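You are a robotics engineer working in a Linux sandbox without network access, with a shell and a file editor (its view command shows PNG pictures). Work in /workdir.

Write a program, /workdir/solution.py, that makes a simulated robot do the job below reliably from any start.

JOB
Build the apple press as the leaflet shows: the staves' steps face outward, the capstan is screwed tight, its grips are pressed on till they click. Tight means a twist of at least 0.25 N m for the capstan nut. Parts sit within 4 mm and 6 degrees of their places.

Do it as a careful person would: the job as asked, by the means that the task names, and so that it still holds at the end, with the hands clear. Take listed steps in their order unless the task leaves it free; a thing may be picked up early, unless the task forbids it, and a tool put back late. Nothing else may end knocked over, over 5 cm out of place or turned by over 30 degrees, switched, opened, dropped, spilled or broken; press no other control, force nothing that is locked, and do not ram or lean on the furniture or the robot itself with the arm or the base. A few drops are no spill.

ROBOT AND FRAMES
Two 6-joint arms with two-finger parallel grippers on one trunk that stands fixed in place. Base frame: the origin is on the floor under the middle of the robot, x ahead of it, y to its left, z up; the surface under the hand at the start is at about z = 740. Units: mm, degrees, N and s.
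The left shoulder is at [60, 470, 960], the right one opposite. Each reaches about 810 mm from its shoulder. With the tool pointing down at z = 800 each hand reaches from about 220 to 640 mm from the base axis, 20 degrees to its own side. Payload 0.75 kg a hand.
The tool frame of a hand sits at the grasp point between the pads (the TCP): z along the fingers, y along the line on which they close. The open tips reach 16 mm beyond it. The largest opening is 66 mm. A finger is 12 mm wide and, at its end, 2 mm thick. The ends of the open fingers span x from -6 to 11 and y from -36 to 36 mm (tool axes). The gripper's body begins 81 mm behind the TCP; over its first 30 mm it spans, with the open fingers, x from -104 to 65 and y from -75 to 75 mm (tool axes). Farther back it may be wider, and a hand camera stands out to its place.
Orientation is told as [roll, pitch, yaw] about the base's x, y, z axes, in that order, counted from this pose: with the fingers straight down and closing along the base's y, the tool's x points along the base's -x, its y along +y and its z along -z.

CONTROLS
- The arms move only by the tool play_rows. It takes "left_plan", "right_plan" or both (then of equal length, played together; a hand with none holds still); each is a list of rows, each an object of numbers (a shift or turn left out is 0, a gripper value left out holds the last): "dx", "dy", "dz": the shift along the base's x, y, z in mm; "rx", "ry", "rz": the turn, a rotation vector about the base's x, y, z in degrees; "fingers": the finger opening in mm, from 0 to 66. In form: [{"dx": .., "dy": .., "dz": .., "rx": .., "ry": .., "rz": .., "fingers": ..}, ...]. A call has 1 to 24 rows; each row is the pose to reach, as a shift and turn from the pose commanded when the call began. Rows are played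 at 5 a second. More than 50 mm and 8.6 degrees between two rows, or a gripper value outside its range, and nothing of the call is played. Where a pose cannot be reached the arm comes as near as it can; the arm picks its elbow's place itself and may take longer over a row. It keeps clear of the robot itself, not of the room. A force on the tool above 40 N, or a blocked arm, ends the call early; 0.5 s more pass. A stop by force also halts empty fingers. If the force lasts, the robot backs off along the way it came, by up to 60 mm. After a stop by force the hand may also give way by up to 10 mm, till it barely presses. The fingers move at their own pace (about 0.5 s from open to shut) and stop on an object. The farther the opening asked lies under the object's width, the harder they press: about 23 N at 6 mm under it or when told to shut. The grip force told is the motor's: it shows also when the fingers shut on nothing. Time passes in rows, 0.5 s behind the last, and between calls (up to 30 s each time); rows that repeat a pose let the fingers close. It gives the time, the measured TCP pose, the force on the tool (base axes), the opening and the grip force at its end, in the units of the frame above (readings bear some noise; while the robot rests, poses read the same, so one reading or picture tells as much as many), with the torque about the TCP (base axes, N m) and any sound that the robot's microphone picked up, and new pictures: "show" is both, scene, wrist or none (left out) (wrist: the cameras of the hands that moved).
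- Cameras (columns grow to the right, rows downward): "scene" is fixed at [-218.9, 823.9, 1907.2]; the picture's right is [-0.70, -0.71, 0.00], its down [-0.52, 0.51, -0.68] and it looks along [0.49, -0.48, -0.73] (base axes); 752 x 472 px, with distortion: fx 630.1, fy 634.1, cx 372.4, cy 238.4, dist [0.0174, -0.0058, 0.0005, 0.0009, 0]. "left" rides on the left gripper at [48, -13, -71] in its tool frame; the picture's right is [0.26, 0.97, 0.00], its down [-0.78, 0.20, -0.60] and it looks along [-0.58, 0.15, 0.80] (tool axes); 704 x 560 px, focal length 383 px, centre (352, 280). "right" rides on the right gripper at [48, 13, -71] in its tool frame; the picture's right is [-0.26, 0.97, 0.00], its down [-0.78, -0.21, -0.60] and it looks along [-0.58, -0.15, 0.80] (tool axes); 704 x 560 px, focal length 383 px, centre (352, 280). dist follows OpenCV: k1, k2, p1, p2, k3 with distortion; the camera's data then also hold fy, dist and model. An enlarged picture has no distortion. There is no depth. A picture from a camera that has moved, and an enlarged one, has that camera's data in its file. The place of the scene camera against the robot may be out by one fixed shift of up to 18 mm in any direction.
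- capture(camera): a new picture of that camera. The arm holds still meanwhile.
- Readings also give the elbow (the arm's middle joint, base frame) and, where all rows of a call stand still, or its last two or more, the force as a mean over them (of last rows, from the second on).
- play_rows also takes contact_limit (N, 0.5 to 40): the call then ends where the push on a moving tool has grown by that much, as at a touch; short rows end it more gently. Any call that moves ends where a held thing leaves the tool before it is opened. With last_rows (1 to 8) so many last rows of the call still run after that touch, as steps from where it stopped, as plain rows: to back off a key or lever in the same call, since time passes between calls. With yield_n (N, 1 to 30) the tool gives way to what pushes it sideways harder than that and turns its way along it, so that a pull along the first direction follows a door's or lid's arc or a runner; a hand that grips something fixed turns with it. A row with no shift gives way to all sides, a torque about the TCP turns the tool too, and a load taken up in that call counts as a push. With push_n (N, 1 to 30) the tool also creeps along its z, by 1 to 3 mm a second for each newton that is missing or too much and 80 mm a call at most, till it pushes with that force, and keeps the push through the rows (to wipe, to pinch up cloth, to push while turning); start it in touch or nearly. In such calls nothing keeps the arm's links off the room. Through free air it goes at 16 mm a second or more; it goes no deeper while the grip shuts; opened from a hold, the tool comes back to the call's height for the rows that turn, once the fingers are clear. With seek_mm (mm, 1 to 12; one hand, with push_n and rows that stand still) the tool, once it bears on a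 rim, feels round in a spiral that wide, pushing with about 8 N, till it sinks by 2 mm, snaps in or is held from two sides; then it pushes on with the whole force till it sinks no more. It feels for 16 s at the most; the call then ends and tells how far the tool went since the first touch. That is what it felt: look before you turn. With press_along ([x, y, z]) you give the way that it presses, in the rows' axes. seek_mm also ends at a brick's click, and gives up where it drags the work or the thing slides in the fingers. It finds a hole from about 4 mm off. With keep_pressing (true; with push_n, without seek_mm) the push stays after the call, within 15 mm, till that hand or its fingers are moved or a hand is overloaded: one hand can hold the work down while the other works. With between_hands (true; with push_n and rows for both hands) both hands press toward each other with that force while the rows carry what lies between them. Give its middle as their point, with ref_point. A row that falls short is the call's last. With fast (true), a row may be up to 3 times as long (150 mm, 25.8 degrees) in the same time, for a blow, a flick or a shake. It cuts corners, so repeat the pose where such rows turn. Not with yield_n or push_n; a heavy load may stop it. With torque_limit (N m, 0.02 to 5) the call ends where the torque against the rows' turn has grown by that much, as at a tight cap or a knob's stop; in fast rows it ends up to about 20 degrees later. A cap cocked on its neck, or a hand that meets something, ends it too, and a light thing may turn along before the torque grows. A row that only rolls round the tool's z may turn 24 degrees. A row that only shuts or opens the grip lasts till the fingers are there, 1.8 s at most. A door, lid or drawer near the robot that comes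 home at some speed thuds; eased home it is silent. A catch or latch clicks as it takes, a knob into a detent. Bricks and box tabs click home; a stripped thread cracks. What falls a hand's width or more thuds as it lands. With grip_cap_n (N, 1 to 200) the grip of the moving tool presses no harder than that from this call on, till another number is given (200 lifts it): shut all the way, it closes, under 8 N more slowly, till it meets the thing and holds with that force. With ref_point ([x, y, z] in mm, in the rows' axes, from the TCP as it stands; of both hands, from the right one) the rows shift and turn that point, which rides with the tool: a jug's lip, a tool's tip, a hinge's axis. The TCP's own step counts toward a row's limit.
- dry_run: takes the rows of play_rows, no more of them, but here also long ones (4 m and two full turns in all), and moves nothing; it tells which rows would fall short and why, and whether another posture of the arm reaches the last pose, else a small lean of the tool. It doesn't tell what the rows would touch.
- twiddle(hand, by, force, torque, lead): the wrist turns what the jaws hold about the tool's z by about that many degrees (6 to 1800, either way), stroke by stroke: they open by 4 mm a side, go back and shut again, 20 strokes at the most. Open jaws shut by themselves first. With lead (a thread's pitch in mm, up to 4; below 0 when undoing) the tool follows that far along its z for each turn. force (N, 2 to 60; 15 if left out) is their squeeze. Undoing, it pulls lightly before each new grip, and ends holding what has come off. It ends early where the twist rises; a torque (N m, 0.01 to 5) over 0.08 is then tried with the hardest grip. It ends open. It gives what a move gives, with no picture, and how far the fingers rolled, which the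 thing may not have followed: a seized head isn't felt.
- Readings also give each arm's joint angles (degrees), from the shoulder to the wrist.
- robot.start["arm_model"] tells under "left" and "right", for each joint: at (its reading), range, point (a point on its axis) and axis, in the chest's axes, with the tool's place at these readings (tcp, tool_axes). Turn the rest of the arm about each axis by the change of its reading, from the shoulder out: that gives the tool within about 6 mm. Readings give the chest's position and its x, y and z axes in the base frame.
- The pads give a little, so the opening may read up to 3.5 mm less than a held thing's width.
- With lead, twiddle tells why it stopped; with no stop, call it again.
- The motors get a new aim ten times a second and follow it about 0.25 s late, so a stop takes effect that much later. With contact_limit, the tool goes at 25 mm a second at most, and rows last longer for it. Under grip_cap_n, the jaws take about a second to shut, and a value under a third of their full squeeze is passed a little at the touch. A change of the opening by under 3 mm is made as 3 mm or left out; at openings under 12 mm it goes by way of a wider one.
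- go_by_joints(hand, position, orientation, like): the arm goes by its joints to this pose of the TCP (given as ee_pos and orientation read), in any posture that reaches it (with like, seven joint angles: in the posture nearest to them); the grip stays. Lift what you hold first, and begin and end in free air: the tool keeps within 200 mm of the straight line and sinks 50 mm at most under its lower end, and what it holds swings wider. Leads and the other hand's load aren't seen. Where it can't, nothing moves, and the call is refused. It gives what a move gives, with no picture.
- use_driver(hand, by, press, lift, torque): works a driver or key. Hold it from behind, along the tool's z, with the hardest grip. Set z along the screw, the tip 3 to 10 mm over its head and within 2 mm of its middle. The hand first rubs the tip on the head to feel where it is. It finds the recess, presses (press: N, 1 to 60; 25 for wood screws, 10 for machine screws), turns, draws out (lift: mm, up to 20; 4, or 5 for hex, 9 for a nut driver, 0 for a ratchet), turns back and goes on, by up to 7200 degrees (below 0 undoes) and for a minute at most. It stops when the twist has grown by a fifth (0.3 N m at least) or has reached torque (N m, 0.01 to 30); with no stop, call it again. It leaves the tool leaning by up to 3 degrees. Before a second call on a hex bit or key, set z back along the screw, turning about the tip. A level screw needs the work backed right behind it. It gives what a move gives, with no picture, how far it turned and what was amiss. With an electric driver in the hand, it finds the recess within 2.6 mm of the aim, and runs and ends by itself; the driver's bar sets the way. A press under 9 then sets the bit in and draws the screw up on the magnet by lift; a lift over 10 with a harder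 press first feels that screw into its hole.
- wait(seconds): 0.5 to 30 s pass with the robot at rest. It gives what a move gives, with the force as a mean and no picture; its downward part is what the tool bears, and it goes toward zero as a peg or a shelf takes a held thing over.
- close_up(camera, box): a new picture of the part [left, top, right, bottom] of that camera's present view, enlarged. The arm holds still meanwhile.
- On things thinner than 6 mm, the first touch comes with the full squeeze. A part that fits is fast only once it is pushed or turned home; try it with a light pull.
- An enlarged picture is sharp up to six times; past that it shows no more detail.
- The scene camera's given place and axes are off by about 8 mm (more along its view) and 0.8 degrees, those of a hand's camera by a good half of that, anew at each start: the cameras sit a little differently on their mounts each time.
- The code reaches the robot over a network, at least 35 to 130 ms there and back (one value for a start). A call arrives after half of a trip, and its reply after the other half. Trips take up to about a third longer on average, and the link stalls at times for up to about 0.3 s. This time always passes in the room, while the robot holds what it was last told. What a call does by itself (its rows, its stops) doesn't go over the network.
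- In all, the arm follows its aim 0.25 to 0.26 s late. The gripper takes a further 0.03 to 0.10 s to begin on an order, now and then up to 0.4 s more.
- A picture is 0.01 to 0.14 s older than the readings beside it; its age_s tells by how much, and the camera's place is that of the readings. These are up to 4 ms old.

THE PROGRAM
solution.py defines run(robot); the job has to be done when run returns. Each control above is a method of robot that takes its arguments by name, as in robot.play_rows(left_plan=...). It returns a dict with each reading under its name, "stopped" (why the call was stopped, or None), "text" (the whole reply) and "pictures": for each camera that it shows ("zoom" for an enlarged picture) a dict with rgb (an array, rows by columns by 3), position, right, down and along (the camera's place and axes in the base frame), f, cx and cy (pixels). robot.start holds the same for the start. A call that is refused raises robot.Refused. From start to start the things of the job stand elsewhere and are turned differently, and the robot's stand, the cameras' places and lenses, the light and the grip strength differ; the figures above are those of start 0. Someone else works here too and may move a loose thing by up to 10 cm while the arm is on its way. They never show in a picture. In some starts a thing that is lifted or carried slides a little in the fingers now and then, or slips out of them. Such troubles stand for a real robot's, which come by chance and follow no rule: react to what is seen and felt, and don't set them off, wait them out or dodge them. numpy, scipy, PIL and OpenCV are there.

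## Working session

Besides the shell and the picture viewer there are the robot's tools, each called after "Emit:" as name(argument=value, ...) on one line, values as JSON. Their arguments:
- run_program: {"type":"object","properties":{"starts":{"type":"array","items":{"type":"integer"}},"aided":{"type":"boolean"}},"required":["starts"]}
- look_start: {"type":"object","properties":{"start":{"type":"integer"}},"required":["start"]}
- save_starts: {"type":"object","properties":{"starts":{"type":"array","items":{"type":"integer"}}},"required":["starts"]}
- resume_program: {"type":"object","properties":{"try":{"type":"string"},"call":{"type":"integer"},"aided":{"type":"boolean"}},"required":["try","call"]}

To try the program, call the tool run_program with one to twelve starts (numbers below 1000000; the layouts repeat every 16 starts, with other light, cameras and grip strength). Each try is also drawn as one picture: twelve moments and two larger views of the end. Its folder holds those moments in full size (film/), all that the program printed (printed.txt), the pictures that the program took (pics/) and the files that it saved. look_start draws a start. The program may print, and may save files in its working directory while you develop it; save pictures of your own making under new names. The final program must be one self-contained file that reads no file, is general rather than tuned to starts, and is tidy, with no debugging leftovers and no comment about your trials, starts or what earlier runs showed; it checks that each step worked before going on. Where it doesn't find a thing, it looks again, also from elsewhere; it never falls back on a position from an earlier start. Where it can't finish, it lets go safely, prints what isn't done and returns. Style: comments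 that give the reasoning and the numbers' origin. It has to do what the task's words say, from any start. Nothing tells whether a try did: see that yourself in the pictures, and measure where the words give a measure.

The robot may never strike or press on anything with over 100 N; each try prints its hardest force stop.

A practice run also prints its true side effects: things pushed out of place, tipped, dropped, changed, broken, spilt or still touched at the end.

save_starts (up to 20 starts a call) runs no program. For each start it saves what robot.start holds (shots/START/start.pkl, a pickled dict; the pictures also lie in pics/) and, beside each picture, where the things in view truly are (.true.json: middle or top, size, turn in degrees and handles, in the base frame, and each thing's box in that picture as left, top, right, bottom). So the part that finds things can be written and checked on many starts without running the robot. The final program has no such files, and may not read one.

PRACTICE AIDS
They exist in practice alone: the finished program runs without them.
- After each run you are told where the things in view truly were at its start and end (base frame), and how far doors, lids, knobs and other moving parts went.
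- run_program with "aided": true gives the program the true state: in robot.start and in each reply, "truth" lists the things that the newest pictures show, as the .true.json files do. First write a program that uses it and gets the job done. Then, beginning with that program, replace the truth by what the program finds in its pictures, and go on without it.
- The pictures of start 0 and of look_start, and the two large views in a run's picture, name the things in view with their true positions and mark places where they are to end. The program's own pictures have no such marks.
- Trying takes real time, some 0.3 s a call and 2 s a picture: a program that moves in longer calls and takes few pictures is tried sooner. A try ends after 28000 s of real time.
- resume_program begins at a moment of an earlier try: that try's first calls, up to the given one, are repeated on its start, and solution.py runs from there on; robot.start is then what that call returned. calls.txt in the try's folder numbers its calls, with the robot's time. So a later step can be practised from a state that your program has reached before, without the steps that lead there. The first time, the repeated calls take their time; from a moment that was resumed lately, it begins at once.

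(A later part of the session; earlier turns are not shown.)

```bash
cd /workdir; cat src/75_planning* src/90_job*
```

```text
# ---------------------------------------------------------------- choosing grasps

class Grasp:
    """A plan to move a part: who takes it, how, and to which pose it is brought."""

    def __init__(self, cost, arm, part, in_hand, width, goal):
        self.cost, self.arm, self.part, self.in_hand, self.width, self.goal = cost, arm, part, in_hand, width, goal
        self.final = True  # else the goal is a spot on the table, for a fresh grasp

    @property
    def tool(self):
        return self.part.frame @ inverse(self.in_hand)


def taking_gap(width):
    return np.minimum(width + 16, OPEN)


def leaving_gap(width):
    return np.minimum(width + 8, OPEN)


def raised(tools, height):
    """Tool poses moved up as steeply as they can be without a finger sweeping through what lies between the two."""
    line = tools[..., :3, 1]
    return pose(position=height * unit(UP - line * line[..., 2:])) @ tools


def shut_hands():
    """Tool poses that have the fingers' ends at the origin, at every bearing and lean."""
    return (turn(2, np.arange(ROUND) * 2 * np.pi / ROUND)[:, None] @ TOOL_DOWN @ turn(1, LEANS)).reshape(-1, 4, 4) @ shift(*-TIP)


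class Planner(Cell):
    """Last approaches are vertical wherever they can be, so that the height map need only be asked at their lowest pose."""

    setbacks = 0

    def pose_costs(self, arm, tools, gaps, rise, space, slants=(0, 0.2), heights=(0,)):
        """How awkward it is to come down on each tool pose from a height; infinite if it can't be done.

        Slants bound how far the fingers' closing line may be off level, as sines; room is checked at the given heights.
        """
        costs = np.full(tools.shape[:-2], np.inf)
        slant = abs(tools[..., 2, 1])
        index = np.flatnonzero((slant >= slants[0]) & (slant < slants[1]) & (tools[..., 2, 2] < 0.3))
        tools = tools.reshape(-1, 4, 4)[index]
        low, high = arm.geometry.joints(tools), arm.geometry.joints(raised(tools, rise))
        total = np.where(arm.allows(low) & arm.allows(high) & (arm.distance(low, high) < 150 + 3 * rise),
                         np.maximum(arm.strain(low), arm.strain(high)) + 0.5 * (1 + tools[:, 2, 2]), np.inf)
        fingers, rest = np.full((2, len(index)), Relief.FAR)
        for height, gap in product(heights, gaps):
            left = (total < np.inf) & (fingers > 0.5) & (rest > 2)
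            if left.any():
                room = self.bodies[arm.hand].room(space, arm.geometry.joints(raised(tools[left], height)),
                                                  np.broadcast_to(gap, costs.shape).ravel()[index[left]])
                fingers[left], rest[left] = np.minimum([fingers[left], rest[left]], room)
        costs.flat[index] = np.where((fingers > 0.5) & (rest > 2), total + 3 * np.exp(-fingers / 2.5) + 4 * np.exp(-rest / 5), np.inf)
        return costs

    def take_costs(self, arm, part, relief, slanted=False):
        """Per like pose of the part and per grasp."""
        grasps, widths, extra = part.kind.grasps
        tools, gaps = part.frame @ part.kind.likes[:, None] @ grasps, [taking_gap(widths)]
        costs = self.pose_costs(arm, tools, gaps, 50, relief)
        if slanted:
            around = Around(self.relief_of(self.things([part])), part)
            costs = np.minimum(costs, 0.5 + 2 * abs(tools[..., 2, 1])
                               + self.pose_costs(arm, tools, gaps, 50, around, (0.05, 0.8), (0, 12, 25, 40)))
        return costs + extra

    def leave_costs(self, arm, kind, goals, rise, relief):
        """Per goal and per grasp."""
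        grasps, widths, _ = kind.grasps
        return self.pose_costs(arm, goals[:, None] @ grasps, [leaving_gap(widths), widths], rise, relief)

    def best_grasp(self, arm, part, take, goals, leave):
        """After setbacks chance has a say, so that a failed grasp isn't tried over and over."""
        total = take.min(0) + leave.min(0) + RANDOM.uniform(-0.3, 0.3, take.shape[1]) * self.setbacks
        grasp, kind = total.argmin(), part.kind
        like = kind.likes[take[:, grasp].argmin()]
        return Grasp(total[grasp], arm, part, inverse(like @ kind.grasps[0][grasp]), kind.grasps[1][grasp],
                     goals[leave[:, grasp].argmin()] @ inverse(like))

    def plan(self, parts, goals, rise):
        """The best way to bring one of these parts to one of the goals, or else to a spot from which it gets there; None if there is none.

        A part that has tumbled goes first, since it may lie against the others.
        """
        kind, arms = parts[0].kind, list(self.arms.values())
        leaves = {arm: self.leave_costs(arm, kind, goals, rise, self.relief) for arm in arms}
        for choice in [[part] for part in parts if not kind.is_level(part.frame)] + [parts]:
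            takes = {(arm, part): self.take_costs(arm, part, self.relief, not kind.is_level(part.frame)) for arm in arms for part in choice}
            plan = cheapest(self.best_grasp(arm, part, take, goals, leaves[arm]) for (arm, part), take in takes.items())
            if plan is None or plan.cost > 4.5:
                plan = cheapest([plan, self.plan_relay(takes, leaves)])
            if plan:
                return plan
        return None

    def plan_relay(self, takes, leaves):
        """A move to a spot on the table, chosen for the cheapest chain of further grasps that ends at the goal."""
        first, part = min(takes, key=lambda key: takes[key].min())
        kind, arms = part.kind, list(leaves)
        if takes[first, part].min() == np.inf:
            takes = {(arm, part): self.take_costs(arm, part, self.relief, True) for arm in arms}
        spots = self.free_spots(kind, first, min(arms, key=lambda arm: leaves[arm].min()))
        if not len(spots) or min(takes[arm, part].min() for arm in arms) == np.inf:
            return None
        goals = (spots[:, None] @ kind.likes).reshape(-1, 4, 4)
        there = {arm: self.leave_costs(arm, kind, goals, 50, self.relief) for arm in arms}
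        per_spot = np.hstack([there[arm].reshape(len(spots), kind.sides, -1).min(1) for arm in arms])
        # Each further grasp is a further risk, priced at 2. A move that leads nowhere is still better than none.
        onward = np.minimum((per_spot + np.hstack([leaves[arm].min(0) for arm in arms])).min(1), 30) + 2
        hops = np.array([(per_spot + costs).min(1) for costs in per_spot]) + 2
        for _ in range(2):
            onward = np.minimum(onward, (hops + onward).min(1))
        plan = cheapest(self.best_grasp(arm, part, takes[arm, part], goals, there[arm] + onward.repeat(kind.sides)[:, None])
                        for arm in arms)
        if plan:
            plan.final = False
        return plan

    def free_spots(self, kind, *arms):
        """Poses in easy reach of these arms in which a part can be laid down, in each of its ways and at a few yaws."""
        low, high = self.area
        radius = norm(place(kind.rests, kind.points)[..., :2]).max()
        spots = level_grid(low + radius + 15, high, self.table, 15).reshape(-1, 3)
        if kind is HOOP:  # too wide for the table between the press and the rack, but the emptied rack bears it
            spots = np.r_[spots, place(self.rack, level_grid([-20, -20], [21, 21], RACK_TOP, 20).reshape(-1, 3))]
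        ring = np.linspace(0, radius + 5, 5)[:, None, None] * turn(2, np.arange(16) * np.pi / 8)[:, :3, 0]
        spots = spots[(self.relief.height(spots[:, None] + ring.reshape(-1, 3), 9) <= spots[:, 2:] + 0.5).all(1)]
        reach = np.max([abs(norm((spots - arm.geometry.shoulder)[:, :2]) - 420) for arm in arms], 0)
        rests = [rest for rest in kind.rests for _ in range(1 if kind.sides == ROUND and rest[2, 2] > 0.9 else 3)]
        return np.array([shift(*spot) @ turn(2, RANDOM.uniform(0, 2 * np.pi)) @ rest
                         for spot in distinct(spots[np.argsort(reach)], 50, 6 if kind is STAVE else 12) for rest in rests]).reshape(-1, 4, 4)

    def easiest(self, arm, goals, rise):
        """Of several goals, the one best reached with the part as it now sits in the fingers."""
        tools = shift(z=3) @ goals @ inverse(arm.held.frame)
        costs = (self.pose_costs(arm, tools, [arm.gap, leaving_gap(arm.gap)], rise, self.relief)
                 + arm.distance(arm.geometry.joints(tools), arm.joints) / 300)
        if costs.min(initial=np.inf) == np.inf:
            raise Trouble(f"the {arm.held.kind.name} sits too badly in the fingers")
        return goals[costs.argmin()]

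    def pushes(self, part):
        """Straight pushes along which a part is free to slide, the best first.

        Each is its cost, a frame at the part's back with x along the push, and its length.
        """
        points, others = place(part.frame, part.kind.points), self.relief_of(self.things([part]))
        low, high = self.area
        result = []
        for bearing, length in product(np.arange(16) * np.pi / 8, (35, 70, 110)):
            frame = shift(*part.middle[:2], points[:, 2].min()) @ turn(2, bearing)
            swept = points + np.linspace(0, length, 12)[1:, None, None] * frame[:3, 0]
            if (swept[..., 2] + 2 > others.height(swept, 3)).all() and (swept[..., :2] > low + 25).all() and (swept[..., :2] < high).all():
                moved = Part(part.kind, shift(*length * frame[:3, 0]) @ part.frame)
                cost = min(self.take_costs(arm, moved, others).min() for arm in self.arms.values())
                local = place(inverse(frame), points)
                back = local[abs(local[:, 1]) < 22, 0].min()
                result.append((min(cost, 12) + length / 70 + RANDOM.uniform(0, 0.5), frame @ shift(back), length))
        return sorted(result, key=lambda push: push[0])[:16], others


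def cheapest(plans):
    return min((plan for plan in plans if plan and plan.cost < np.inf), key=lambda plan: plan.cost, default=None)


# ---------------------------------------------------------------- the job

SLOTS = turn(2, np.arange(8) * 45 * DEG) @ shift(SLOT_RADIUS)
NUT_START, NUT_SEAT, PITCH = 114.0, 102.7, 1.8  # on the spindle's cone, on the collar, and per turn
CRANK_RADIUS = 47.0  # between the nut's hub and the staves
TWIST = 600.0  # N mm: over twice what is asked, since it is known only to about a quarter


class Job(Handling):
    def __init__(self, robot):
        super().__init__(robot)
        self.done = 0

    def steps(self):
        """In the leaflet's order."""
        on_spindle = (STRAINER, BOARD, SPACER, SPACER, COLLAR)
        return ([("look over the table", self.prepare), ("bring the parts within reach", self.bring_within_reach)]
                + [(f"put the {kind.name} on the spindle", partial(self.stack, kind)) for kind in on_spindle]
                + [(f"stand stave {number} in a slot", self.stand_stave) for number in range(1, 9)]
                + [("put the hoop on the staves", self.put_hoop), ("put the capstan nut on", self.put_nut),
                   ("screw the capstan nut tight", self.screw_down)]
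                + [(f"press grip {number} on", self.put_grip) for number in (1, 2)] + [("try the nut again", self.try_nut)])

    def work(self):
        try:
            for _, step in self.steps()[self.done:]:
                step()
                self.done += 1
        except Trouble as trouble:
            print(f"Giving up: {trouble}. Not done:", "; ".join(name for name, _ in self.steps()[self.done:]))
        for arm in self.arms.values():
            self.withdraw(arm)

    def placed(self, kind):
        return [part for part in self.built if part.kind is kind]

    def prepare(self):
        self.find_base()
        for arm in sorted(self.arms.values(), key=lambda arm: norm(arm.geometry.shoulder - self.base[:3, 3])):
            self.calibrate(arm)
        self.survey()

    def bring_within_reach(self):
        """Parts behind the press can be got at only while it is low."""
        stack = [(BOARD.shape, self.base @ shift(z=14)), (SPACER.shape, self.base @ shift(z=68))]
        basket = stack + [(STAVE.shape, self.base @ slot) for slot in SLOTS]
        for kind in (STRAINER, BOARD, SPACER, COLLAR, HOOP, NUT, GRIP):
            self.bring_forward(kind, basket if kind in (HOOP, NUT, GRIP) else stack)

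    def leave(self, arm, seat, rise):
        """Let go of a part over its seat and see that it has got there."""
        tool = arm.tool
        self.release(arm, self.built, seat, rise)
        part = self.built[-1]
        doubt = spread(1.5, 1.5, 3, 1.5, 1.5, 0.1 if part.kind.sides == ROUND else 1.5)
        seen = self.refit(part, self.shoot(arm), doubt) or self.refit(part, self.look_at(arm, part.kind, self.base @ seat, tool), doubt)
        astray, part.frame = part.kind.astray(part.frame, seat), seat
        if not seen or astray > 4:
            self.built.remove(part)
            self.last_seen[part.kind] = place(self.base, part.middle[None])[0]
        self.remap()
        if part not in self.built:
            raise Trouble(f"the {part.kind.name} isn't seen in its place")

    def stack(self, kind):
        level = max((place(part.frame, part.kind.points)[:, 2].max() for part in self.built), default=0.0)
        entry = SPINDLE_TOP - level
        self.bring(kind, shift(z=level) @ kind.likes, entry, 2, partial(self.leave, rise=entry + 18))

    def stand_stave(self):
        """Fill the slot that would be hardest to get at with all the others filled."""
        empty = [slot for slot in SLOTS if all(apart(STAVE, slot, part.frame) > 20 for part in self.placed(STAVE))]

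        def hardship(slot):
            relief = self.relief_of(self.things() + [(STAVE.shape, self.base @ other) for other in empty if other is not slot])
            return sum(min(self.leave_costs(arm, STAVE, self.base @ slot[None], 36, relief).min(), 6) for arm in self.arms.values())

        self.bring(STAVE, max(empty, key=hardship)[None], SLOT_TOP, 1, partial(self.leave, rise=36))

    def put_hoop(self):
        """The inner finger has no room beside a stave, so the hoop is let go half way down their tops."""
        self.bring(HOOP, shift(z=STAVE_STEP) @ HOOP.likes, STAVE_TOP - STAVE_STEP, 9, partial(self.leave, rise=34))

    def put_nut(self):
        seats = shift(z=NUT_START) @ turn(2, np.arange(ROUND) * 2 * np.pi / ROUND)
        self.bring(NUT, seats, SPINDLE_TOP - NUT_START, -4, partial(self.leave, rise=35))

    # ---- the capstan nut

    def screw_down(self):
        """Push the bar round with a shut hand, half a turn a stroke, along the side on which the hand moves away from its shoulder.

        The hand leans back, so on the other side the finger's shank would meet the bar first.
        """
        nut, centre = self.placed(NUT)[0], self.base[:3, 3]
        arm = min(self.arms.values(), key=lambda arm: norm(arm.geometry.shoulder - centre))
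        outward = shift(*centre) @ turn(2, np.arctan2(*(centre - arm.geometry.shoulder)[1::-1]))

        def tools(angles, level, lean):
            spots = shift(CRANK_RADIUS * np.cos(angles), CRANK_RADIUS * np.sin(angles), level)
            return outward @ spots @ TOOL_DOWN @ turn(1, -lean) @ shift(*-TIP)

        lean = next((lean for lean in np.arange(20, 50, 5) * DEG
                     if arm.strain(arm.geometry.joints(tools(0.0, NUT_START + 48, lean))) < 1.0), 50 * DEG)
        for _ in range(30):
            level = nut.frame[2, 3]
            # The finger comes down 28 degrees behind the bar and leaves it some 30 degrees past straight ahead.
            first = (yaw_of(inverse(outward) @ self.base @ nut.frame) + 10 * DEG) % np.pi + 18 * DEG
            self.go(arm, arm.geometry.joints(tools(first, level + 45, lean)), 0)
            arm.slide(tools(first, level + 8, lean), 6)
            arm.settle(tools(first, level + 8, lean), TIP, 2.0, 2)
            if level > NUT_SEAT + 2.2:
                arc = np.linspace(first, -5 * DEG, int(first / (6 * DEG)) + 2)[1:]
                arm.follow(arm.geometry.joints(tools(arc, level + 8, lean)), free=False)
                tight = False
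            else:
                tight = self.wind(arm, TIP, first + 5 * DEG, 14 * DEG)
            last = np.arctan2(*place(inverse(outward) @ arm.tool, TIP[None])[0, 1::-1]) % (2 * np.pi)
            arm.slide(tools(last + 12 * DEG, level + 8, lean), 4, free=False)
            arm.rise(40)
            turned = wrap(last - first + np.pi / 2) - np.pi / 2
            nut.frame = (shift(z=level + PITCH * turned / (2 * np.pi))
                         @ turn(2, yaw_of(inverse(self.base) @ outward) + last - (15 if tight else 27) * DEG))
            self.remap()
            if not self.refit(nut, self.shoot(arm), spread(0.5, 0.5, 2, 1, 1, 10)):
                print("NUT NOT SEEN")
            if tight:
                return
        raise Trouble("the capstan nut doesn't get tight")

    def wind(self, arm, point, sweep, ahead):
        """Carry a point of the tool clockwise round the spindle by steps, feeling the twist; says whether the nut got tight.

        The bar lies ahead of the point by an angle. Each step is sized to add what force is still wanted.
        """
        start, force = arm.tool, 0.0
        spoke = (place(start, point[None])[0] - self.base[:3, 3]) * [1, 1, 0]
        lever, angle = norm(spoke) * np.cos(ahead), 0.0
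        try:
            for _ in range(60):
                now = place(arm.tool, point[None])[0] - self.base[:3, 3]
                angle += wrap(np.arctan2(spoke[1], spoke[0]) - np.arctan2(now[1], now[0]) - angle)
                if angle > sweep or force * lever > TWIST:
                    break
                normal = np.cross(turn(2, -angle - ahead)[:3, :3] @ unit(spoke), UP)
                levers = normal @ arm.levers(point)
                lag = levers / arm.STIFFNESS
                step = min(0.6 * (TWIST / lever - force) * 1000 * (lag @ levers) / lever + 2 * DEG, 10 * DEG)
                aim = arm.geometry.joints(shift(*(turn(2, -angle - step)[:3, :3] @ spoke - spoke)) @ start) + force * lag
                arm.follow(aim[None], free=False)
                force = max(normal @ arm.felt(point, aim), 0)
        except Stopped:
            return force * lever > TWIST / 2
        arm.push(point, np.zeros(3))
        return force * lever > TWIST

    def put_grip(self):
        """The fingers slip at about 18 N, less than a grip may need, so it is set on its pin and pressed from above."""
        nut = self.placed(NUT)[0]
        pins = [pin for pin in shift(np.array([PIN_RADIUS, -PIN_RADIUS]), 0, BAR_TOP)
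                if all(norm((nut.frame @ pin - grip.frame)[:3, 3]) > 20 for grip in self.placed(GRIP))]
        self.heard.clear()
        self.bring(GRIP, np.concatenate([pin @ GRIP.likes for pin in pins]), PIN_TOP - BAR_TOP, 0, partial(self.leave, rise=35), nut)
        for _ in range(3):
            if "snap" not in self.heard:
                self.press(place(self.base @ self.built[-1].frame, np.array([[0, 0, GRIP_TOP + 2]]))[0], range(8, 45, 6))
        if "snap" not in self.heard:
            raise Trouble("the grip doesn't click")

    def poise(self, spots, points, cost):
        """Bring a point of a shut hand to one of these spots, from above, in the least awkward way; gives the arm and the point.

        The point may depend on the hand's lean; the cost is a further one, per arm and spot.
        """
        leans = np.tile(LEANS, ROUND)
        points = points(leans)
        tools = shift(*spots.T)[:, None] @ shut_hands() @ shift(*(TIP - points).T)
        costs = {arm: self.pose_costs(arm, tools, [0], 30, self.relief) + abs(leans) + cost(arm)[:, None] for arm in self.arms.values()}
        arm = min(costs, key=lambda arm: costs[arm].min())
        if costs[arm].min() == np.inf:
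            raise Trouble("no hand can get there")
        spot, way = np.unravel_index(costs[arm].argmin(), tools.shape[:2])
        self.go(arm, arm.geometry.joints(shift(z=30) @ tools[spot, way]), 0)
        arm.slide(tools[spot, way], 5)
        arm.settle(tools[spot, way], points[way], 1.0)
        return arm, points[way]

    def press(self, spot, forces):
        """Press straight down on a spot with the lower corner of a shut hand, harder and harder till something snaps."""
        arm, corner = self.poise(spot[None] + 6 * UP, lambda leans: TIP - np.outer(np.sign(leans), [6, 0, 0]), lambda arm: np.zeros(1))
        with suppress(Stopped):
            arm.slide(shift(z=-9) @ arm.tool, 2, free=False)
            for force in forces:
                if "snap" not in self.heard:
                    arm.push(corner, -force * UP)
        arm.rise(30)

    def try_nut(self):
        """Pressing the grips on can ease the nut, so push one of them round till it is tight again."""
        frame = self.base @ self.placed(NUT)[0].frame
        spots = place(frame @ NUT.likes @ turn(2, 24 * DEG), np.array([[PIN_RADIUS, 0, BAR_TOP + 14]]))[:, 0]
        spokes = unit(spots - frame[:3, 3])
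        # A push across the arm's reach is the one that is felt best.
        arm, _ = self.poise(spots, lambda leans: np.tile(TIP, (len(leans), 1)),
                            lambda arm: 1 - abs(spokes @ unit(frame[:3, 3] - arm.geometry.shoulder)))
        start = arm.tool
        tight = self.wind(arm, TIP, 35 * DEG, 8 * DEG)
        arm.slide(start, 4, free=False)
        arm.rise(40)
        if not tight:
            raise Trouble("the capstan nut doesn't get tight")


def run(robot):
    Job(robot).work()
```

```bash
cd /workdir; cat src/80_handling*; cat dev/trace.py dev/hook.py dev/p2.py dev/world.py dev/sm
```

```text
# ---------------------------------------------------------------- taking and setting down

def apart(kind, first, second):
    """How far any point of a part lies from where it would be at another pose."""
    return norm(place(first, kind.points) - place(second, kind.points)).max(-1)


class Handling(Planner):
    """Moves parts, and deals with those that have been moved or have slipped."""

    def find(self, kind):
        """The loose parts of a kind. One that is unaccounted for is looked for, all over the table if it has to be."""
        def known():
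            return [part for part in self.loose if part.kind is kind]

        while self.missing()[kind] and kind in self.last_seen and self.search(kind, (110, 220)):
            pass
        for _ in range(2):
            if not known():
                self.search(kind, (110, 300, 1000))
        self.last_seen.pop(kind, None)
        if not known():
            raise Trouble(f"the {kind.name} isn't to be found")
        return known()

    def look_at(self, arm, kind, frame, tool):
        """A picture of a part from a pose a little behind and above a tool pose, where the arm errs as it will there."""
        back, up, side = RANDOM.uniform([0, 15, -25], [100, 90, 25], (150, 3)).T
        joints = arm.geometry.joints(shift(z=up) @ tool @ shift(0, side, -back))
        joints = joints[arm.allows(joints)]
        joints = joints[self.bodies[arm.hand].clearance(self.relief, joints, OPEN) > 10]
        if not len(joints):
            joints = self.nearest(arm, vantage_points(arm, frame[:3, 3], (180, 320), (45, 90)))[None]
        upper = place(frame, kind.points[kind.normals @ frame[2, :3] > -0.1])
        seen = in_view(arm, joints, upper[::len(upper) // 60 + 1], self.relief).mean(1)
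        away = norm(arm.geometry.tool(joints)[:, :3, 3] - tool[:3, 3])
        self.go(arm, joints[np.argmax(seen - away / 600 - 0.1 * arm.strain(joints))], OPEN)
        return self.shoot(arm)

    def approach(self, plan):
        """Come to just above the grasp, measuring the part from farther off and again from there."""
        arm, part, kind = plan.arm, plan.part, plan.part.kind
        picture, planned = self.look_at(arm, kind, part.frame, plan.tool), part.frame
        fit = measure(kind, [picture.covered(self.things([part]))], planned, 3, 3, 0.15)
        if fit:
            part.frame = fit.frame
            self.remap()
        else:
            self.lose(part)
        if self.observe([picture], part) or not fit or apart(kind, part.frame, planned) > 8:
            raise Trouble(f"things round the {kind.name} aren't where they were")
        self.go(arm, arm.geometry.joints(raised(plan.tool, 30)), taking_gap(plan.width))
        fit = fit_shape(kind.shape, [self.shoot(arm).covered(self.things([part]))], part.frame,
                        resting_doubt(kind, part.frame, 1, 1))
        if fit.count > 40 and fit.share < 0.3:
            raise Trouble(f"the {kind.name} has moved")

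    def pinch(self, plan):
        """Come down to the grasp and close on the part. If it isn't as wide as it should be, it doesn't lie as was thought."""
        arm, tool = plan.arm, plan.tool
        try:
            arm.slide(raised(tool, 8))
            arm.settle(raised(tool, 8), PAD, 1.2)
            arm.slide(tool, 3)
            arm.settle(tool, PAD, 1.0, 2)
            arm.set_fingers(0, 5)
            if not -4.5 < arm.gap - plan.width < 2.5:  # the pads give, so the gap reads up to 3.5 mm under the width
                raise Trouble(f"the {arm.hand} fingers closed to {arm.gap:.0f} mm, not {plan.width:.0f}")
        except Trouble:
            self.lose(plan.part)
            arm.set_fingers(taking_gap(plan.width))
            arm.slide(raised(tool, 25), free=False)
            raise

    def take(self, plan):
        arm, part = plan.arm, plan.part
        self.approach(plan)
        self.pinch(plan)
        in_hand = inverse(arm.tool) @ part.frame
        arm.held = Part(part.kind, shift(y=(plan.in_hand - in_hand)[1, 3]) @ in_hand)  # the pads centre it
        self.loose.remove(part)
        self.remap()
        # Up till it is out of whatever it stood in or on.
        heights = np.arange(35, 140, 10)
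        clear = self.relief.clearance(place(shift(z=heights) @ part.frame, part.kind.points)).min(1) > 2
        arm.rise(heights[clear.argmax()], 6)

    def check_hold(self, arm):
        """Measure how the part sits in the fingers. Gives the picture with the part covered."""
        picture, held = self.shoot(arm), arm.held
        tool = picture.frame @ inverse(self.calibration.mount(arm.hand))
        # The pads fix the part along their line; it may shift between them and swing about that line.
        lever = np.eye(6)
        lever[:3, 3:] = np.cross(np.eye(3), held.frame[:3, 3] - PAD).T
        for slide, swing in ((1.5, 2.5), (5, 12), (7, 35)):
            doubt = respread(lever @ spread(slide, 0.6, slide, 1.5, swing, 1.5) @ lever.T, held.frame)
            fit = fit_shape(held.kind.shape, [picture.covered(self.things())], tool @ held.frame, doubt)
            if fit.share > 0.5:
                held.frame = inverse(tool) @ fit.frame
                return picture.covered([(held.kind.shape, fit.frame)])
        raise Trouble(f"the {held.kind.name} can't be made out in the fingers")

    def sight_support(self, arm, picture, support):
        """Measure what the held part goes on in the same picture as the part, so that the arm's errors drop out."""
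        if support is None:
            self.sight_base(picture.covered(self.things()[1:]), self.base, self.calibration.base_doubt(arm.hand, arm.readings))
        else:
            self.refit(support, picture, spread(2, 2, 2, 1, 1, 2.5))

    def refit(self, part, picture, doubt):
        """Measure a part on the press anew; says whether it was seen."""
        fit = fit_shape(part.kind.shape, [picture.covered(self.things([part]))], self.base @ part.frame, doubt)
        if fit.share < 0.47 or fit.count < 30:
            return False
        part.frame = inverse(self.base) @ fit.frame
        self.remap()
        return True

    def insert(self, plan, seats, entry, rest, support=None):
        """Lower the held part to rest mm above one of its seats, and give that seat in the base's frame.

        Seats are given on the support, or else on the base. Entry is the height over a seat at which the part first engages.
        """
        arm, held = plan.arm, plan.arm.held

        def goals():
            return self.base @ (np.eye(4) if support is None else support.frame) @ seats

        def tool_at(rise, offset=(0, 0)):
            return shift(*offset, rise) @ goals()[chosen] @ inverse(held.frame)

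        chosen = apart(held.kind, goals(), plan.goal).argmin()
        self.go(arm, arm.geometry.joints(tool_at(entry + 18)))
        # A picture tells least about distance, so further tries go along the line of sight first.
        sight = unit((arm.tool @ held.frame - arm.tool @ arm.geometry.mount)[:2, 3])
        for along, across in ((0, 0), (0, 0), (2, 0), (-2, 0), (0, 2), (0, -2), (4, 0), (-4, 0)):
            offset = along * sight + across * sight[::-1] * [1, -1]
            for _ in range(3):
                before = tool_at(0)
                self.sight_support(arm, self.check_hold(arm), support)
                if apart(held.kind, held.frame, plan.in_hand) > 6:
                    chosen = apart(held.kind, goals(), self.easiest(arm, shift(z=rest) @ goals(), entry + 10)).argmin()
                if apart(held.kind, tool_at(0) @ held.frame, before @ held.frame) < 4:
                    break
                self.go(arm, arm.geometry.joints(tool_at(entry + 14)))
            arm.slide(tool_at(entry + 5, offset), 4)
            arm.settle(tool_at(entry + 5, offset), held.frame[:3, 3])
            arm.slide(tool_at(max(entry - 9, rest), offset), 2, free=False)
            if (arm.tool @ held.frame - goals()[chosen])[2, 3] < entry - 4:
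                arm.slide(tool_at(rest), 5, free=False)
                return inverse(self.base) @ goals()[chosen]
            arm.slide(tool_at(entry + 14), 4, free=False)
        raise Trouble(f"the {held.kind.name} doesn't go in")

    def lay_down(self, arm, spot):
        """Set the held part on the table."""
        held = arm.held
        self.go(arm, arm.geometry.joints(shift(z=25) @ spot @ inverse(held.frame)))
        with suppress(Trouble):
            self.check_hold(arm)
        tool = spot @ inverse(held.frame)
        arm.slide(shift(z=6) @ tool, 5)
        arm.settle(shift(z=6) @ tool, held.frame[:3, 3], 2.0)
        arm.slide(shift(z=-3) @ tool, 1.5, free=False)
        spot = pose(spot[:3, :3], np.r_[(arm.tool @ held.frame)[:2, 3], spot[2, 3]])
        self.release(arm, self.loose, spot, 40)

    def release(self, arm, parts, frame, rise):
        """Let go of the held part, which then is one of these parts and at this pose."""
        arm.set_fingers(leaving_gap(arm.gap + 1), 4)
        parts.append(Part(arm.held.kind, frame))
        arm.held = None
        self.remap()
        arm.rise(rise)

    def put_aside(self, arm):
        spots = self.free_spots(arm.held.kind, arm)
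        self.lay_down(arm, self.easiest(arm, (spots[:, None] @ arm.held.kind.likes).reshape(-1, 4, 4), 30))

    def lower_anyhow(self, arm):
        """Set the held part on a free spot as it hangs, when none of its ways of lying can be had."""
        kind, spots = arm.held.kind, self.free_spots(arm.held.kind, arm)
        hanging = turn(2, np.arange(8) * np.pi / 4)[:, None] @ turn(1, LEANS[::2]) @ TOOL_DOWN @ arm.held.frame
        hanging = pose(hanging[..., :3, :3]).reshape(-1, 4, 4) @ shift(*-kind.shape.middle)
        hanging = shift(z=-place(hanging, kind.points)[..., 2].min(1)) @ hanging
        goals = (pose(position=np.c_[spots[::len(spots) // 6 + 1, :2, 3], np.full(len(spots), self.table)[::len(spots) // 6 + 1]])[:, None]
                 @ hanging).reshape(-1, 4, 4)
        self.lay_down(arm, self.easiest(arm, goals, 30))
        self.lose(self.loose[-1])

    def recover(self):
        """After a trouble, leave the hands empty and in free air."""
        self.setbacks += 1
        for arm in (arm for arm in self.arms.values() if arm.hand not in self.away):
            for way in (self.put_aside, self.put_aside, self.lower_anyhow, self.lower_anyhow):
                try:
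                    if arm.held:
                        arm.set_fingers(0)
                        if arm.gap < 1:
                            self.last_seen[arm.held.kind] = place(arm.tool @ arm.held.frame, arm.held.kind.shape.middle[None])[0]
                            arm.held = None
                    arm.rise(50 * (arm.held is None or self.relief.clearance(place(arm.tool @ arm.held.frame, arm.held.kind.points)).min() < 15))
                    if arm.held:
                        way(arm)
                    break
                except Trouble as trouble:
                    print(trouble)
            if arm.held:
                raise Trouble(f"the {arm.held.kind.name} can't be set down")

    def shove(self, part):
        """Push a part that no grasp can get at: with a shut hand, or with a stave, which reaches farther and keeps the hand high."""
        pushes, others = self.pushes(part)
        staves = [other for other in self.loose if other.kind is STAVE and other is not part and other.frame[2, 2] > 0.99]
        takes = {(arm, stave): self.take_costs(arm, stave, self.relief) for arm in self.arms.values() for stave in staves}
        choices = []
        for (cost, frame, length), arm in product(pushes, self.arms.values()):
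            # The pusher comes down 9 mm behind the part and runs 4 mm over the table.
            start, travel = frame @ shift(-15, 0, 4), shift(*(length + 9) * frame[:3, 0])
            tools = start @ shift(z=3) @ shut_hands()
            costs = self.pose_costs(arm, tools, [0], 40, self.relief) + self.pose_costs(arm, travel @ tools, [0], 40, others)
            choices.append((cost + costs.min(), arm, None, tools[costs.argmin()], travel))
            goals = start @ turn(2, np.array([0, np.pi]))
            if staves and min(self.relief.clearance(place(start, STAVE.points)).min(), others.clearance(place(travel @ start, STAVE.points)).min()) > 2:
                leave = self.leave_costs(arm, STAVE, goals, 50, self.relief) + self.leave_costs(arm, STAVE, travel @ goals, 50, others)
                plan = cheapest(self.best_grasp(arm, stave, takes[arm, stave], goals, leave) for stave in staves)
                choices += [(cost + plan.cost + 3, arm, plan, None, travel)] if plan else []
        cost, arm, plan, tool, travel = min(choices, key=lambda choice: choice[0], default=[np.inf] * 5)
        if cost == np.inf:
            raise Trouble(f"no hand can get at the {part.kind.name}")
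        if plan:
            self.take(plan)
            self.go(arm, arm.geometry.joints(shift(z=45) @ plan.goal @ inverse(arm.held.frame)))
            self.check_hold(arm)
            tool = plan.goal @ inverse(arm.held.frame)
        else:
            self.go(arm, arm.geometry.joints(shift(z=40) @ tool), 0)
        arm.slide(tool, 5)
        arm.settle(tool, TIP, 2.0, 2)
        part.frame = travel @ part.frame
        self.lose(part)
        arm.slide(travel @ tool, 4, free=False)
        arm.slide(shift(*-8 * unit(travel[:3, 3])) @ arm.tool, 4, free=False)
        arm.rise(45)
        if plan:
            self.put_aside(arm)

    def persist(self, attempt, failure):
        """Repeat an attempt till it gives something, clearing up after each trouble."""
        self.setbacks = 0
        for _ in range(16):
            try:
                if result := attempt():
                    return result
            except Trouble as trouble:
                print(trouble)
                self.recover()
        raise Trouble(failure)

    def bring(self, kind, seats, entry, rest, finish, support=None):
        """Take a part of a kind to one of its seats, and finish it there."""
        def attempt():
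            parts, goals = self.find(kind), self.base @ (np.eye(4) if support is None else support.frame) @ seats
            for part in parts:
                if kind.astray(part.frame, goals).min() < 4:  # it fell into its place
                    self.loose.remove(part)
                    self.built.append(Part(kind, inverse(self.base) @ goals[apart(kind, part.frame, goals).argmin()]))
                    return True
            plan = self.plan(parts, shift(z=rest) @ goals, entry - rest + 18)
            if plan is None:
                return self.shove(parts[RANDOM.integers(len(parts))])
            self.take(plan)
            if not plan.final:
                return self.lay_down(plan.arm, plan.goal)
            finish(plan.arm, self.insert(plan, seats, entry, rest, support))
            return True

        self.persist(attempt, f"the {kind.name} couldn't be put in its place")

    def bring_forward(self, kind, coming):
        """Move the parts of a kind that the press would shut in, once the coming parts stand on it."""
        def attempt():
            for part in self.find(kind):
                later = self.relief_of(self.things([other for other in self.loose if other is not part]) + coming)
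                if min(self.take_costs(arm, part, later).min() for arm in self.arms.values()) > 4.5:
                    takes = {(arm, part): self.take_costs(arm, part, self.relief) for arm in self.arms.values()}
                    plan = self.plan_relay(takes, {arm: np.zeros((1, len(kind.grasps[1]))) for arm in self.arms.values()})
                    if plan is None:
                        return self.shove(part)
                    self.take(plan)
                    return self.lay_down(plan.arm, plan.goal)
            return True

        self.persist(attempt, f"the {kind.name} couldn't be brought within reach")


# ======== tracing
NAMES = {id(k.shape): k.name for k in KINDS.values()}; NAMES[id(BASE)] = 'base'
QUIET = [False]
_fit = fit_shape
def fit_shape(shape, pictures, guess, doubt, *a, **k):
    f = _fit(shape, pictures, guess, doubt, *a, **k)
    if not QUIET[0] and (f.share > .4 or sys._getframe(1).f_code.co_name != '<genexpr>'): print('     fit %s %s %.2f/%d' % (sys._getframe(1).f_code.co_name, NAMES[id(shape)], f.share, f.count), (f.frame - guess)[:3, 3].round(1), (step_of(f.frame @ inverse(guess))[3:] / DEG).round(1))
    return f
import sys
def wrapm(cls, name, before=None, after=None):
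    f = getattr(cls, name)
    def g(s, *a, **k):
        if before: before(s, *a, **k)
        r = f(s, *a, **k)
        if after: after(s, r, *a, **k)
        return r
    setattr(cls, name, g)
wrapm(Planner, 'plan', after=lambda s, p, *a: print('  #%d plan' % s.robot.n, p.part.kind.name, p.arm.hand, 'final' if p.final else 'RELAY', '%.1f' % p.cost, 'w %.0f' % p.width, 'at', p.part.frame[:3, 3].round(), 'lean %.0f/%.0f' % (np.arccos(-p.tool[2, 2]) / DEG, np.arccos(-(p.goal @ inverse(p.in_hand))[2, 2]) / DEG)))
def _settle(s, r, tool, point=np.zeros(3), *a):
    e = (place(s.tool, point[None]) - place(tool, point[None]))[0]
    if norm(e * [1, 1, .4]) > 1.6: print('     settle', e.round(1))
wrapm(Arm, 'settle', after=_settle)
wrapm(Handling, 'take', after=lambda s, r, p: print('    #%d taken gap %.1f' % (s.robot.n, p.arm.gap)))
wrapm(Handling, 'insert', after=lambda s, r, p, *a: print('    #%d down' % s.robot.n, (p.arm.tool @ p.arm.held.frame - s.base @ r)[:3, 3].round(1), 'gap %.1f' % p.arm.gap))
0 and wrapm(Arm, 'felt', after=lambda s, r, point, aim: print('     felt', r.round(1), ((aim - s.joints) / DEG).round(1), s.reply[s.hand + '_contact_force']))
wrapm(Arm, 'push', after=lambda s, r, point, force: print('     push', force, s.reply[s.hand + '_contact_force'], place(s.tool, point[None])[0].round(1), s.heard))
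wrapm(Job, 'wind', after=lambda s, r, *a: print('    #%d wind' % s.robot.n, r))
wrapm(Handling, 'refit', after=lambda s, r, part, *a: print('     refit', r, part.frame[:3, 3].round(1), 'yaw %.1f' % (yaw_of(part.frame) / DEG), (part.frame[:2, 2] / DEG).round(1)))
def _obs(s, r, *a):
    if r: print('    observe changed', [(p.kind.name, p.frame[:3, 3].round().tolist()) for p in s.loose if p.kind is not STAVE or abs(p.frame[2, 3] - s.table - 6) > 3], 'missing', {k.name: n for k, n in s.missing().items()})
wrapm(Cell, 'observe', after=_obs)
_measure = measure
def measure(kind, *a):
    f = _measure(kind, *a)
    if QUIET[0] and f: print('     found', kind.name, '%.2f/%d' % (f.share, f.count), f.frame[:3, 3].round(), f.frame[2, :3].round(1))
    return f
def _ck(c, tag):
    shots = c.shots; c.shots = deque(list(shots)[-1:], maxlen=60); checkpoint(c, tag); c.shots = shots
wrapm(Handling, 'recover', before=lambda s, arm: (print('    RECOVER'), _ck(s, 'trouble')))
_steps = Job.steps
def steps(s):
    def one(name, f):
        def g():
            print('== #%d t=%.0f cpu=%.0f %s' % (s.robot.n, s.robot.time, time.process_time(), name)); QUIET[0] = s.done == 0
            if s.done >= STOP_AT: raise Trouble('dev stop')
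            f(); s.done += 1; _ck(s, ''); s.done -= 1
        return g
    return [(n, one(n, f)) for n, f in _steps(s)]
Job.steps = steps
RESUME, STOP_AT, FIX = None, 99, None
def run(robot):
    robot = Spy(robot)
    c = restore(robot, RESUME) if RESUME else Job(robot)
    if FIX: c = FIX(c)
    try: c.work()
    except Exception: traceback.print_exc(); _ck(c, 'crash')
    dump('log.pkl', LOG); print(' ' * 2100); print('END done', c.done, 'calls', robot.n, 'cpu %.0f' % time.process_time())


# ======== development harness (not part of the final program)
import pickle, time, traceback, os, io
np.set_printoptions(precision=2, suppress=True, linewidth=200)
LOG = []
KINDS = {kind.name: kind for kind in (STRAINER, BOARD, SPACER, COLLAR, STAVE, HOOP, NUT, GRIP, FULL_RACK)}
U6 = np.array([1, 1, 1, DEG, DEG, DEG])
class Spy:
    def __init__(s, robot, n=0):
        s._r = robot; s.n = n; s.start = robot.start; s.Refused = robot.Refused; s.truth = {}; s.last = None; s.time = 0
    def __getattr__(s, name):
        f = getattr(s._r, name)
        def call(**kw):
            r = f(**kw); s.n += 1; s.last = r; s.time = r.get('time', s.time)
            LOG.append(dict(n=s.n, name=name, kw=kw, r={k: v for k, v in r.items() if k != 'pictures'}))
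            odd = [l for l in r.get('text', '').split('\n') if 'short' in l or 'sound' in l or 'heard' in l]
            if r.get('stopped') or odd: print('  #%d' % s.n, name, r.get('stopped'), odd)
            return r
        return call
class Pk(pickle.Pickler):
    def persistent_id(s, o):
        if isinstance(o, Spy): return ('robot',)
        if isinstance(o, type) and globals().get(o.__name__) is o: return ('g', o.__name__)
        if type(o).__name__ == 'Kind': return ('kind', o.name)
        if isinstance(o, (Relief, Body)): return ('none',)
        if isinstance(o, Picture): return ('pic', dict(rgb=cv2.imencode('.png', o.image.rgb)[1].tobytes(), f=o.focal, cx=o.centre[0] + .5, cy=o.centre[1] + .5), o.frame)
        if isinstance(o, np.ndarray) and o.dtype == np.uint8 and o.ndim == 3: return ('im', cv2.imencode('.png', o)[1].tobytes())
class Upk(pickle.Unpickler):
    robot = None
    def persistent_load(s, p):
        dec = lambda b: cv2.imdecode(np.frombuffer(b, np.uint8), 1)
        if p[0] == 'robot': return s.robot
        if p[0] == 'g': return globals()[p[1]]
        if p[0] == 'kind': return KINDS[p[1]]
        if p[0] == 'im': return dec(p[1])
        if p[0] == 'pic': return Picture({**p[1], 'rgb': dec(p[1]['rgb'])}, p[2])
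def dump(name, x):
    with open(name, 'wb') as f: Pk(f).dump(x)
def undump(name, robot=None):
    u = Upk(open(name, 'rb')); u.robot = robot; return u.load()
def checkpoint(c, tag=''):
    dump('ck_%04d.pkl' % c.robot.n, c); print('checkpoint', c.robot.n, tag)
def restore(robot, path):
    robot.n = int(path.split('_')[-1][:-4]) if robot else 0; c = undump(path, robot); c.bodies = {h: Body(a) for h, a in c.arms.items()}
    if hasattr(c, 'remap'): c.remap()
    return c
def truth(c, name=None):
    for t in c.robot.last.get('truth', []):
        if name is None or t['name'] == name: print('   TRUE', t['name'], t['centre'], t['yaw'], t['tilt'])
def zoomview(c, arm, target, dist, el, bearing, half):
    q = vantage_points(arm, target, dist, el, 20000); eye = (arm.geometry.tool(q) @ c.calibration.mount(arm.hand))[:, :3, 3] - target
    q = q[np.argsort(abs(wrap(np.arctan2(eye[:, 1], eye[:, 0]) - bearing * DEG)))]
    q = c.free_postures(arm, q, 200); c.go(arm, q[0], OPEN); p = c.shoot(arm)
    uv = p.project(target[None])[0]; h = half * p.focal / norm(p.frame[:3, 3] - target)
    bx = [max(uv[0] - h * 1.257, 0), max(uv[1] - h, 0), min(uv[0] + h * 1.257, 704), min(uv[1] + h, 560)]
    d = c.robot.close_up(camera=arm.hand, box=[int(v) for v in bx])['pictures']['zoom']; c.shots.append((arm.hand, d, arm.gap))
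def old2new(c):
    k = c.calibration; k.values[26] += 2; k.guess[26] += 2; k.views = [(h, q, T @ shift(z=2), w) for h, q, T, w in k.views]
    for p in c.built:
        if p.kind is STAVE: p.frame[2, 3] = 0
    c.remap(); return c
from world import *
import sys
class Dry(Job):
    def take(s,plan):
        s.arm=plan.arm; plan.arm.held=Part(plan.part.kind,plan.in_hand); s.loose.remove(plan.part); s.remap()
        s.log.append('%s%s%.1f'%(plan.part.kind.name.split()[-1][:3],plan.arm.hand[0].upper(),plan.cost))
    def lay_down(s,arm,spot): s.loose.append(Part(arm.held.kind,spot)); arm.held=None; s.remap(); s.log[-1]+='>%d,%d'%tuple(spot[:2,3])
    def insert(s,plan,seats,entry,rest,support=None):
        g=(np.eye(4) if support is None else support.frame)@seats
        return g[apart(plan.part.kind,s.base@g,plan.goal).argmin()]
    def leave(s,arm,seat,rise): s.built.append(Part(arm.held.kind,seat)); arm.held=None; s.remap()
    def go(s,*a): pass
    def check_hold(s,*a): pass
    def lose(s,part): s.log.append('SHOVE>%d,%d'%tuple(part.middle[:2])); s.remap()
    def find(s,kind): return [p for p in s.loose if p.kind is kind]
    def recover(s): raise Trouble('stop')
    def screw_down(s): s.built[-1].frame=shift(z=NUT_SEAT)@turn(2,RANDOM.uniform(0,6)); s.remap()
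    def press(s,*a): s.heard.add('snap')
    def poise(s,*a):
        try: Job.poise(s,*a)
        except Trouble as t: s.log.append('POISE FAIL')
        raise Trouble('end')
for m in ('slide','settle','rise'): setattr(Arm,m,lambda *a,**k:None)
if __name__=='__main__':
  for n in map(int,sys.argv[1:]):
    c=world(n,Dry); c.log=[]; t=time.time()
    if len([p for p in c.loose if p.kind is GRIP])<2: c.loose.append(Part(GRIP,c.free_spots(GRIP,c.arms['right'])[0])); c.remap()
    try:
        for name,f in c.steps()[1:]: f()
    except Trouble as e: c.log.append('' if str(e)=='end' else 'FAIL '+name)
    print(n,'%.0fs'%(time.time()-t),' '.join(c.log),flush=True)
from lib import *
LAY=pickle.load(open('/workdir/tmp/layouts.pkl','rb'))
def world(n,cls=None):
    c=(cls or Job)(FakeRobot(n)); T=LAY[n]
    st=np.array([t['centre'] for t in T if t['name']=='stave']); rc=(st.min(0)+st.max(0))[:2]/2
    c.calibration.values[24:28]=[rc[0]+120,rc[1]-250,792,0]; c.rack=shift(*rc,740)@turn(2,np.pi)
    c.loose=[Part(STAVE,c.rack@s) for s in RACK_PLACES]
    for t in T:
        if t['name'] in ('stave','leaflet'): continue
        k=KINDS[t['name']]; f=turn(2,t['yaw']*DEG)@k.rests[0]
        m=place(f,k.shape.middle[None])[0]; c.loose.append(Part(k,shift(t['centre'][0]-m[0],t['centre'][1]-m[1],740)@f))
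    c.blocks=roofs(rc[0]+120+195,1000,rc[1]-250-300,rc[1]-250+200,740+LEAFLET_HEIGHT)
    c.remap(); return c
def state(c,kind):
    """the press as it stands when this kind is wanted"""
    order=[(STRAINER,shift(z=0)),(BOARD,shift(z=14)),(SPACER,shift(z=42)),(SPACER,shift(z=68)),(COLLAR,shift(z=94))]+[(STAVE,s) for s in SLOTS]+[(HOOP,shift(z=89)),(NUT,shift(z=103)),(GRIP,None)]
    c.built=[]
    for k,f in order:
        if k is kind: break
        c.built.append(Part(k,f))
    return c
#!/bin/bash
# summary of a run: troubles and relays only
for d in "$@"; do echo "#### $d"; grep -v '^ *$' /workdir/runs/$d/printed.txt | grep -vE '^ +(fit|refit|found|settle|push) |^checkpoint [0-9]+ $|taken gap| down \[|plan .* final' | awk '/^==/{h=$0; next} {if(h!=""){print h; h=""} print}' | cut -c1-${W:-170} | head -${N:-40}; done
```

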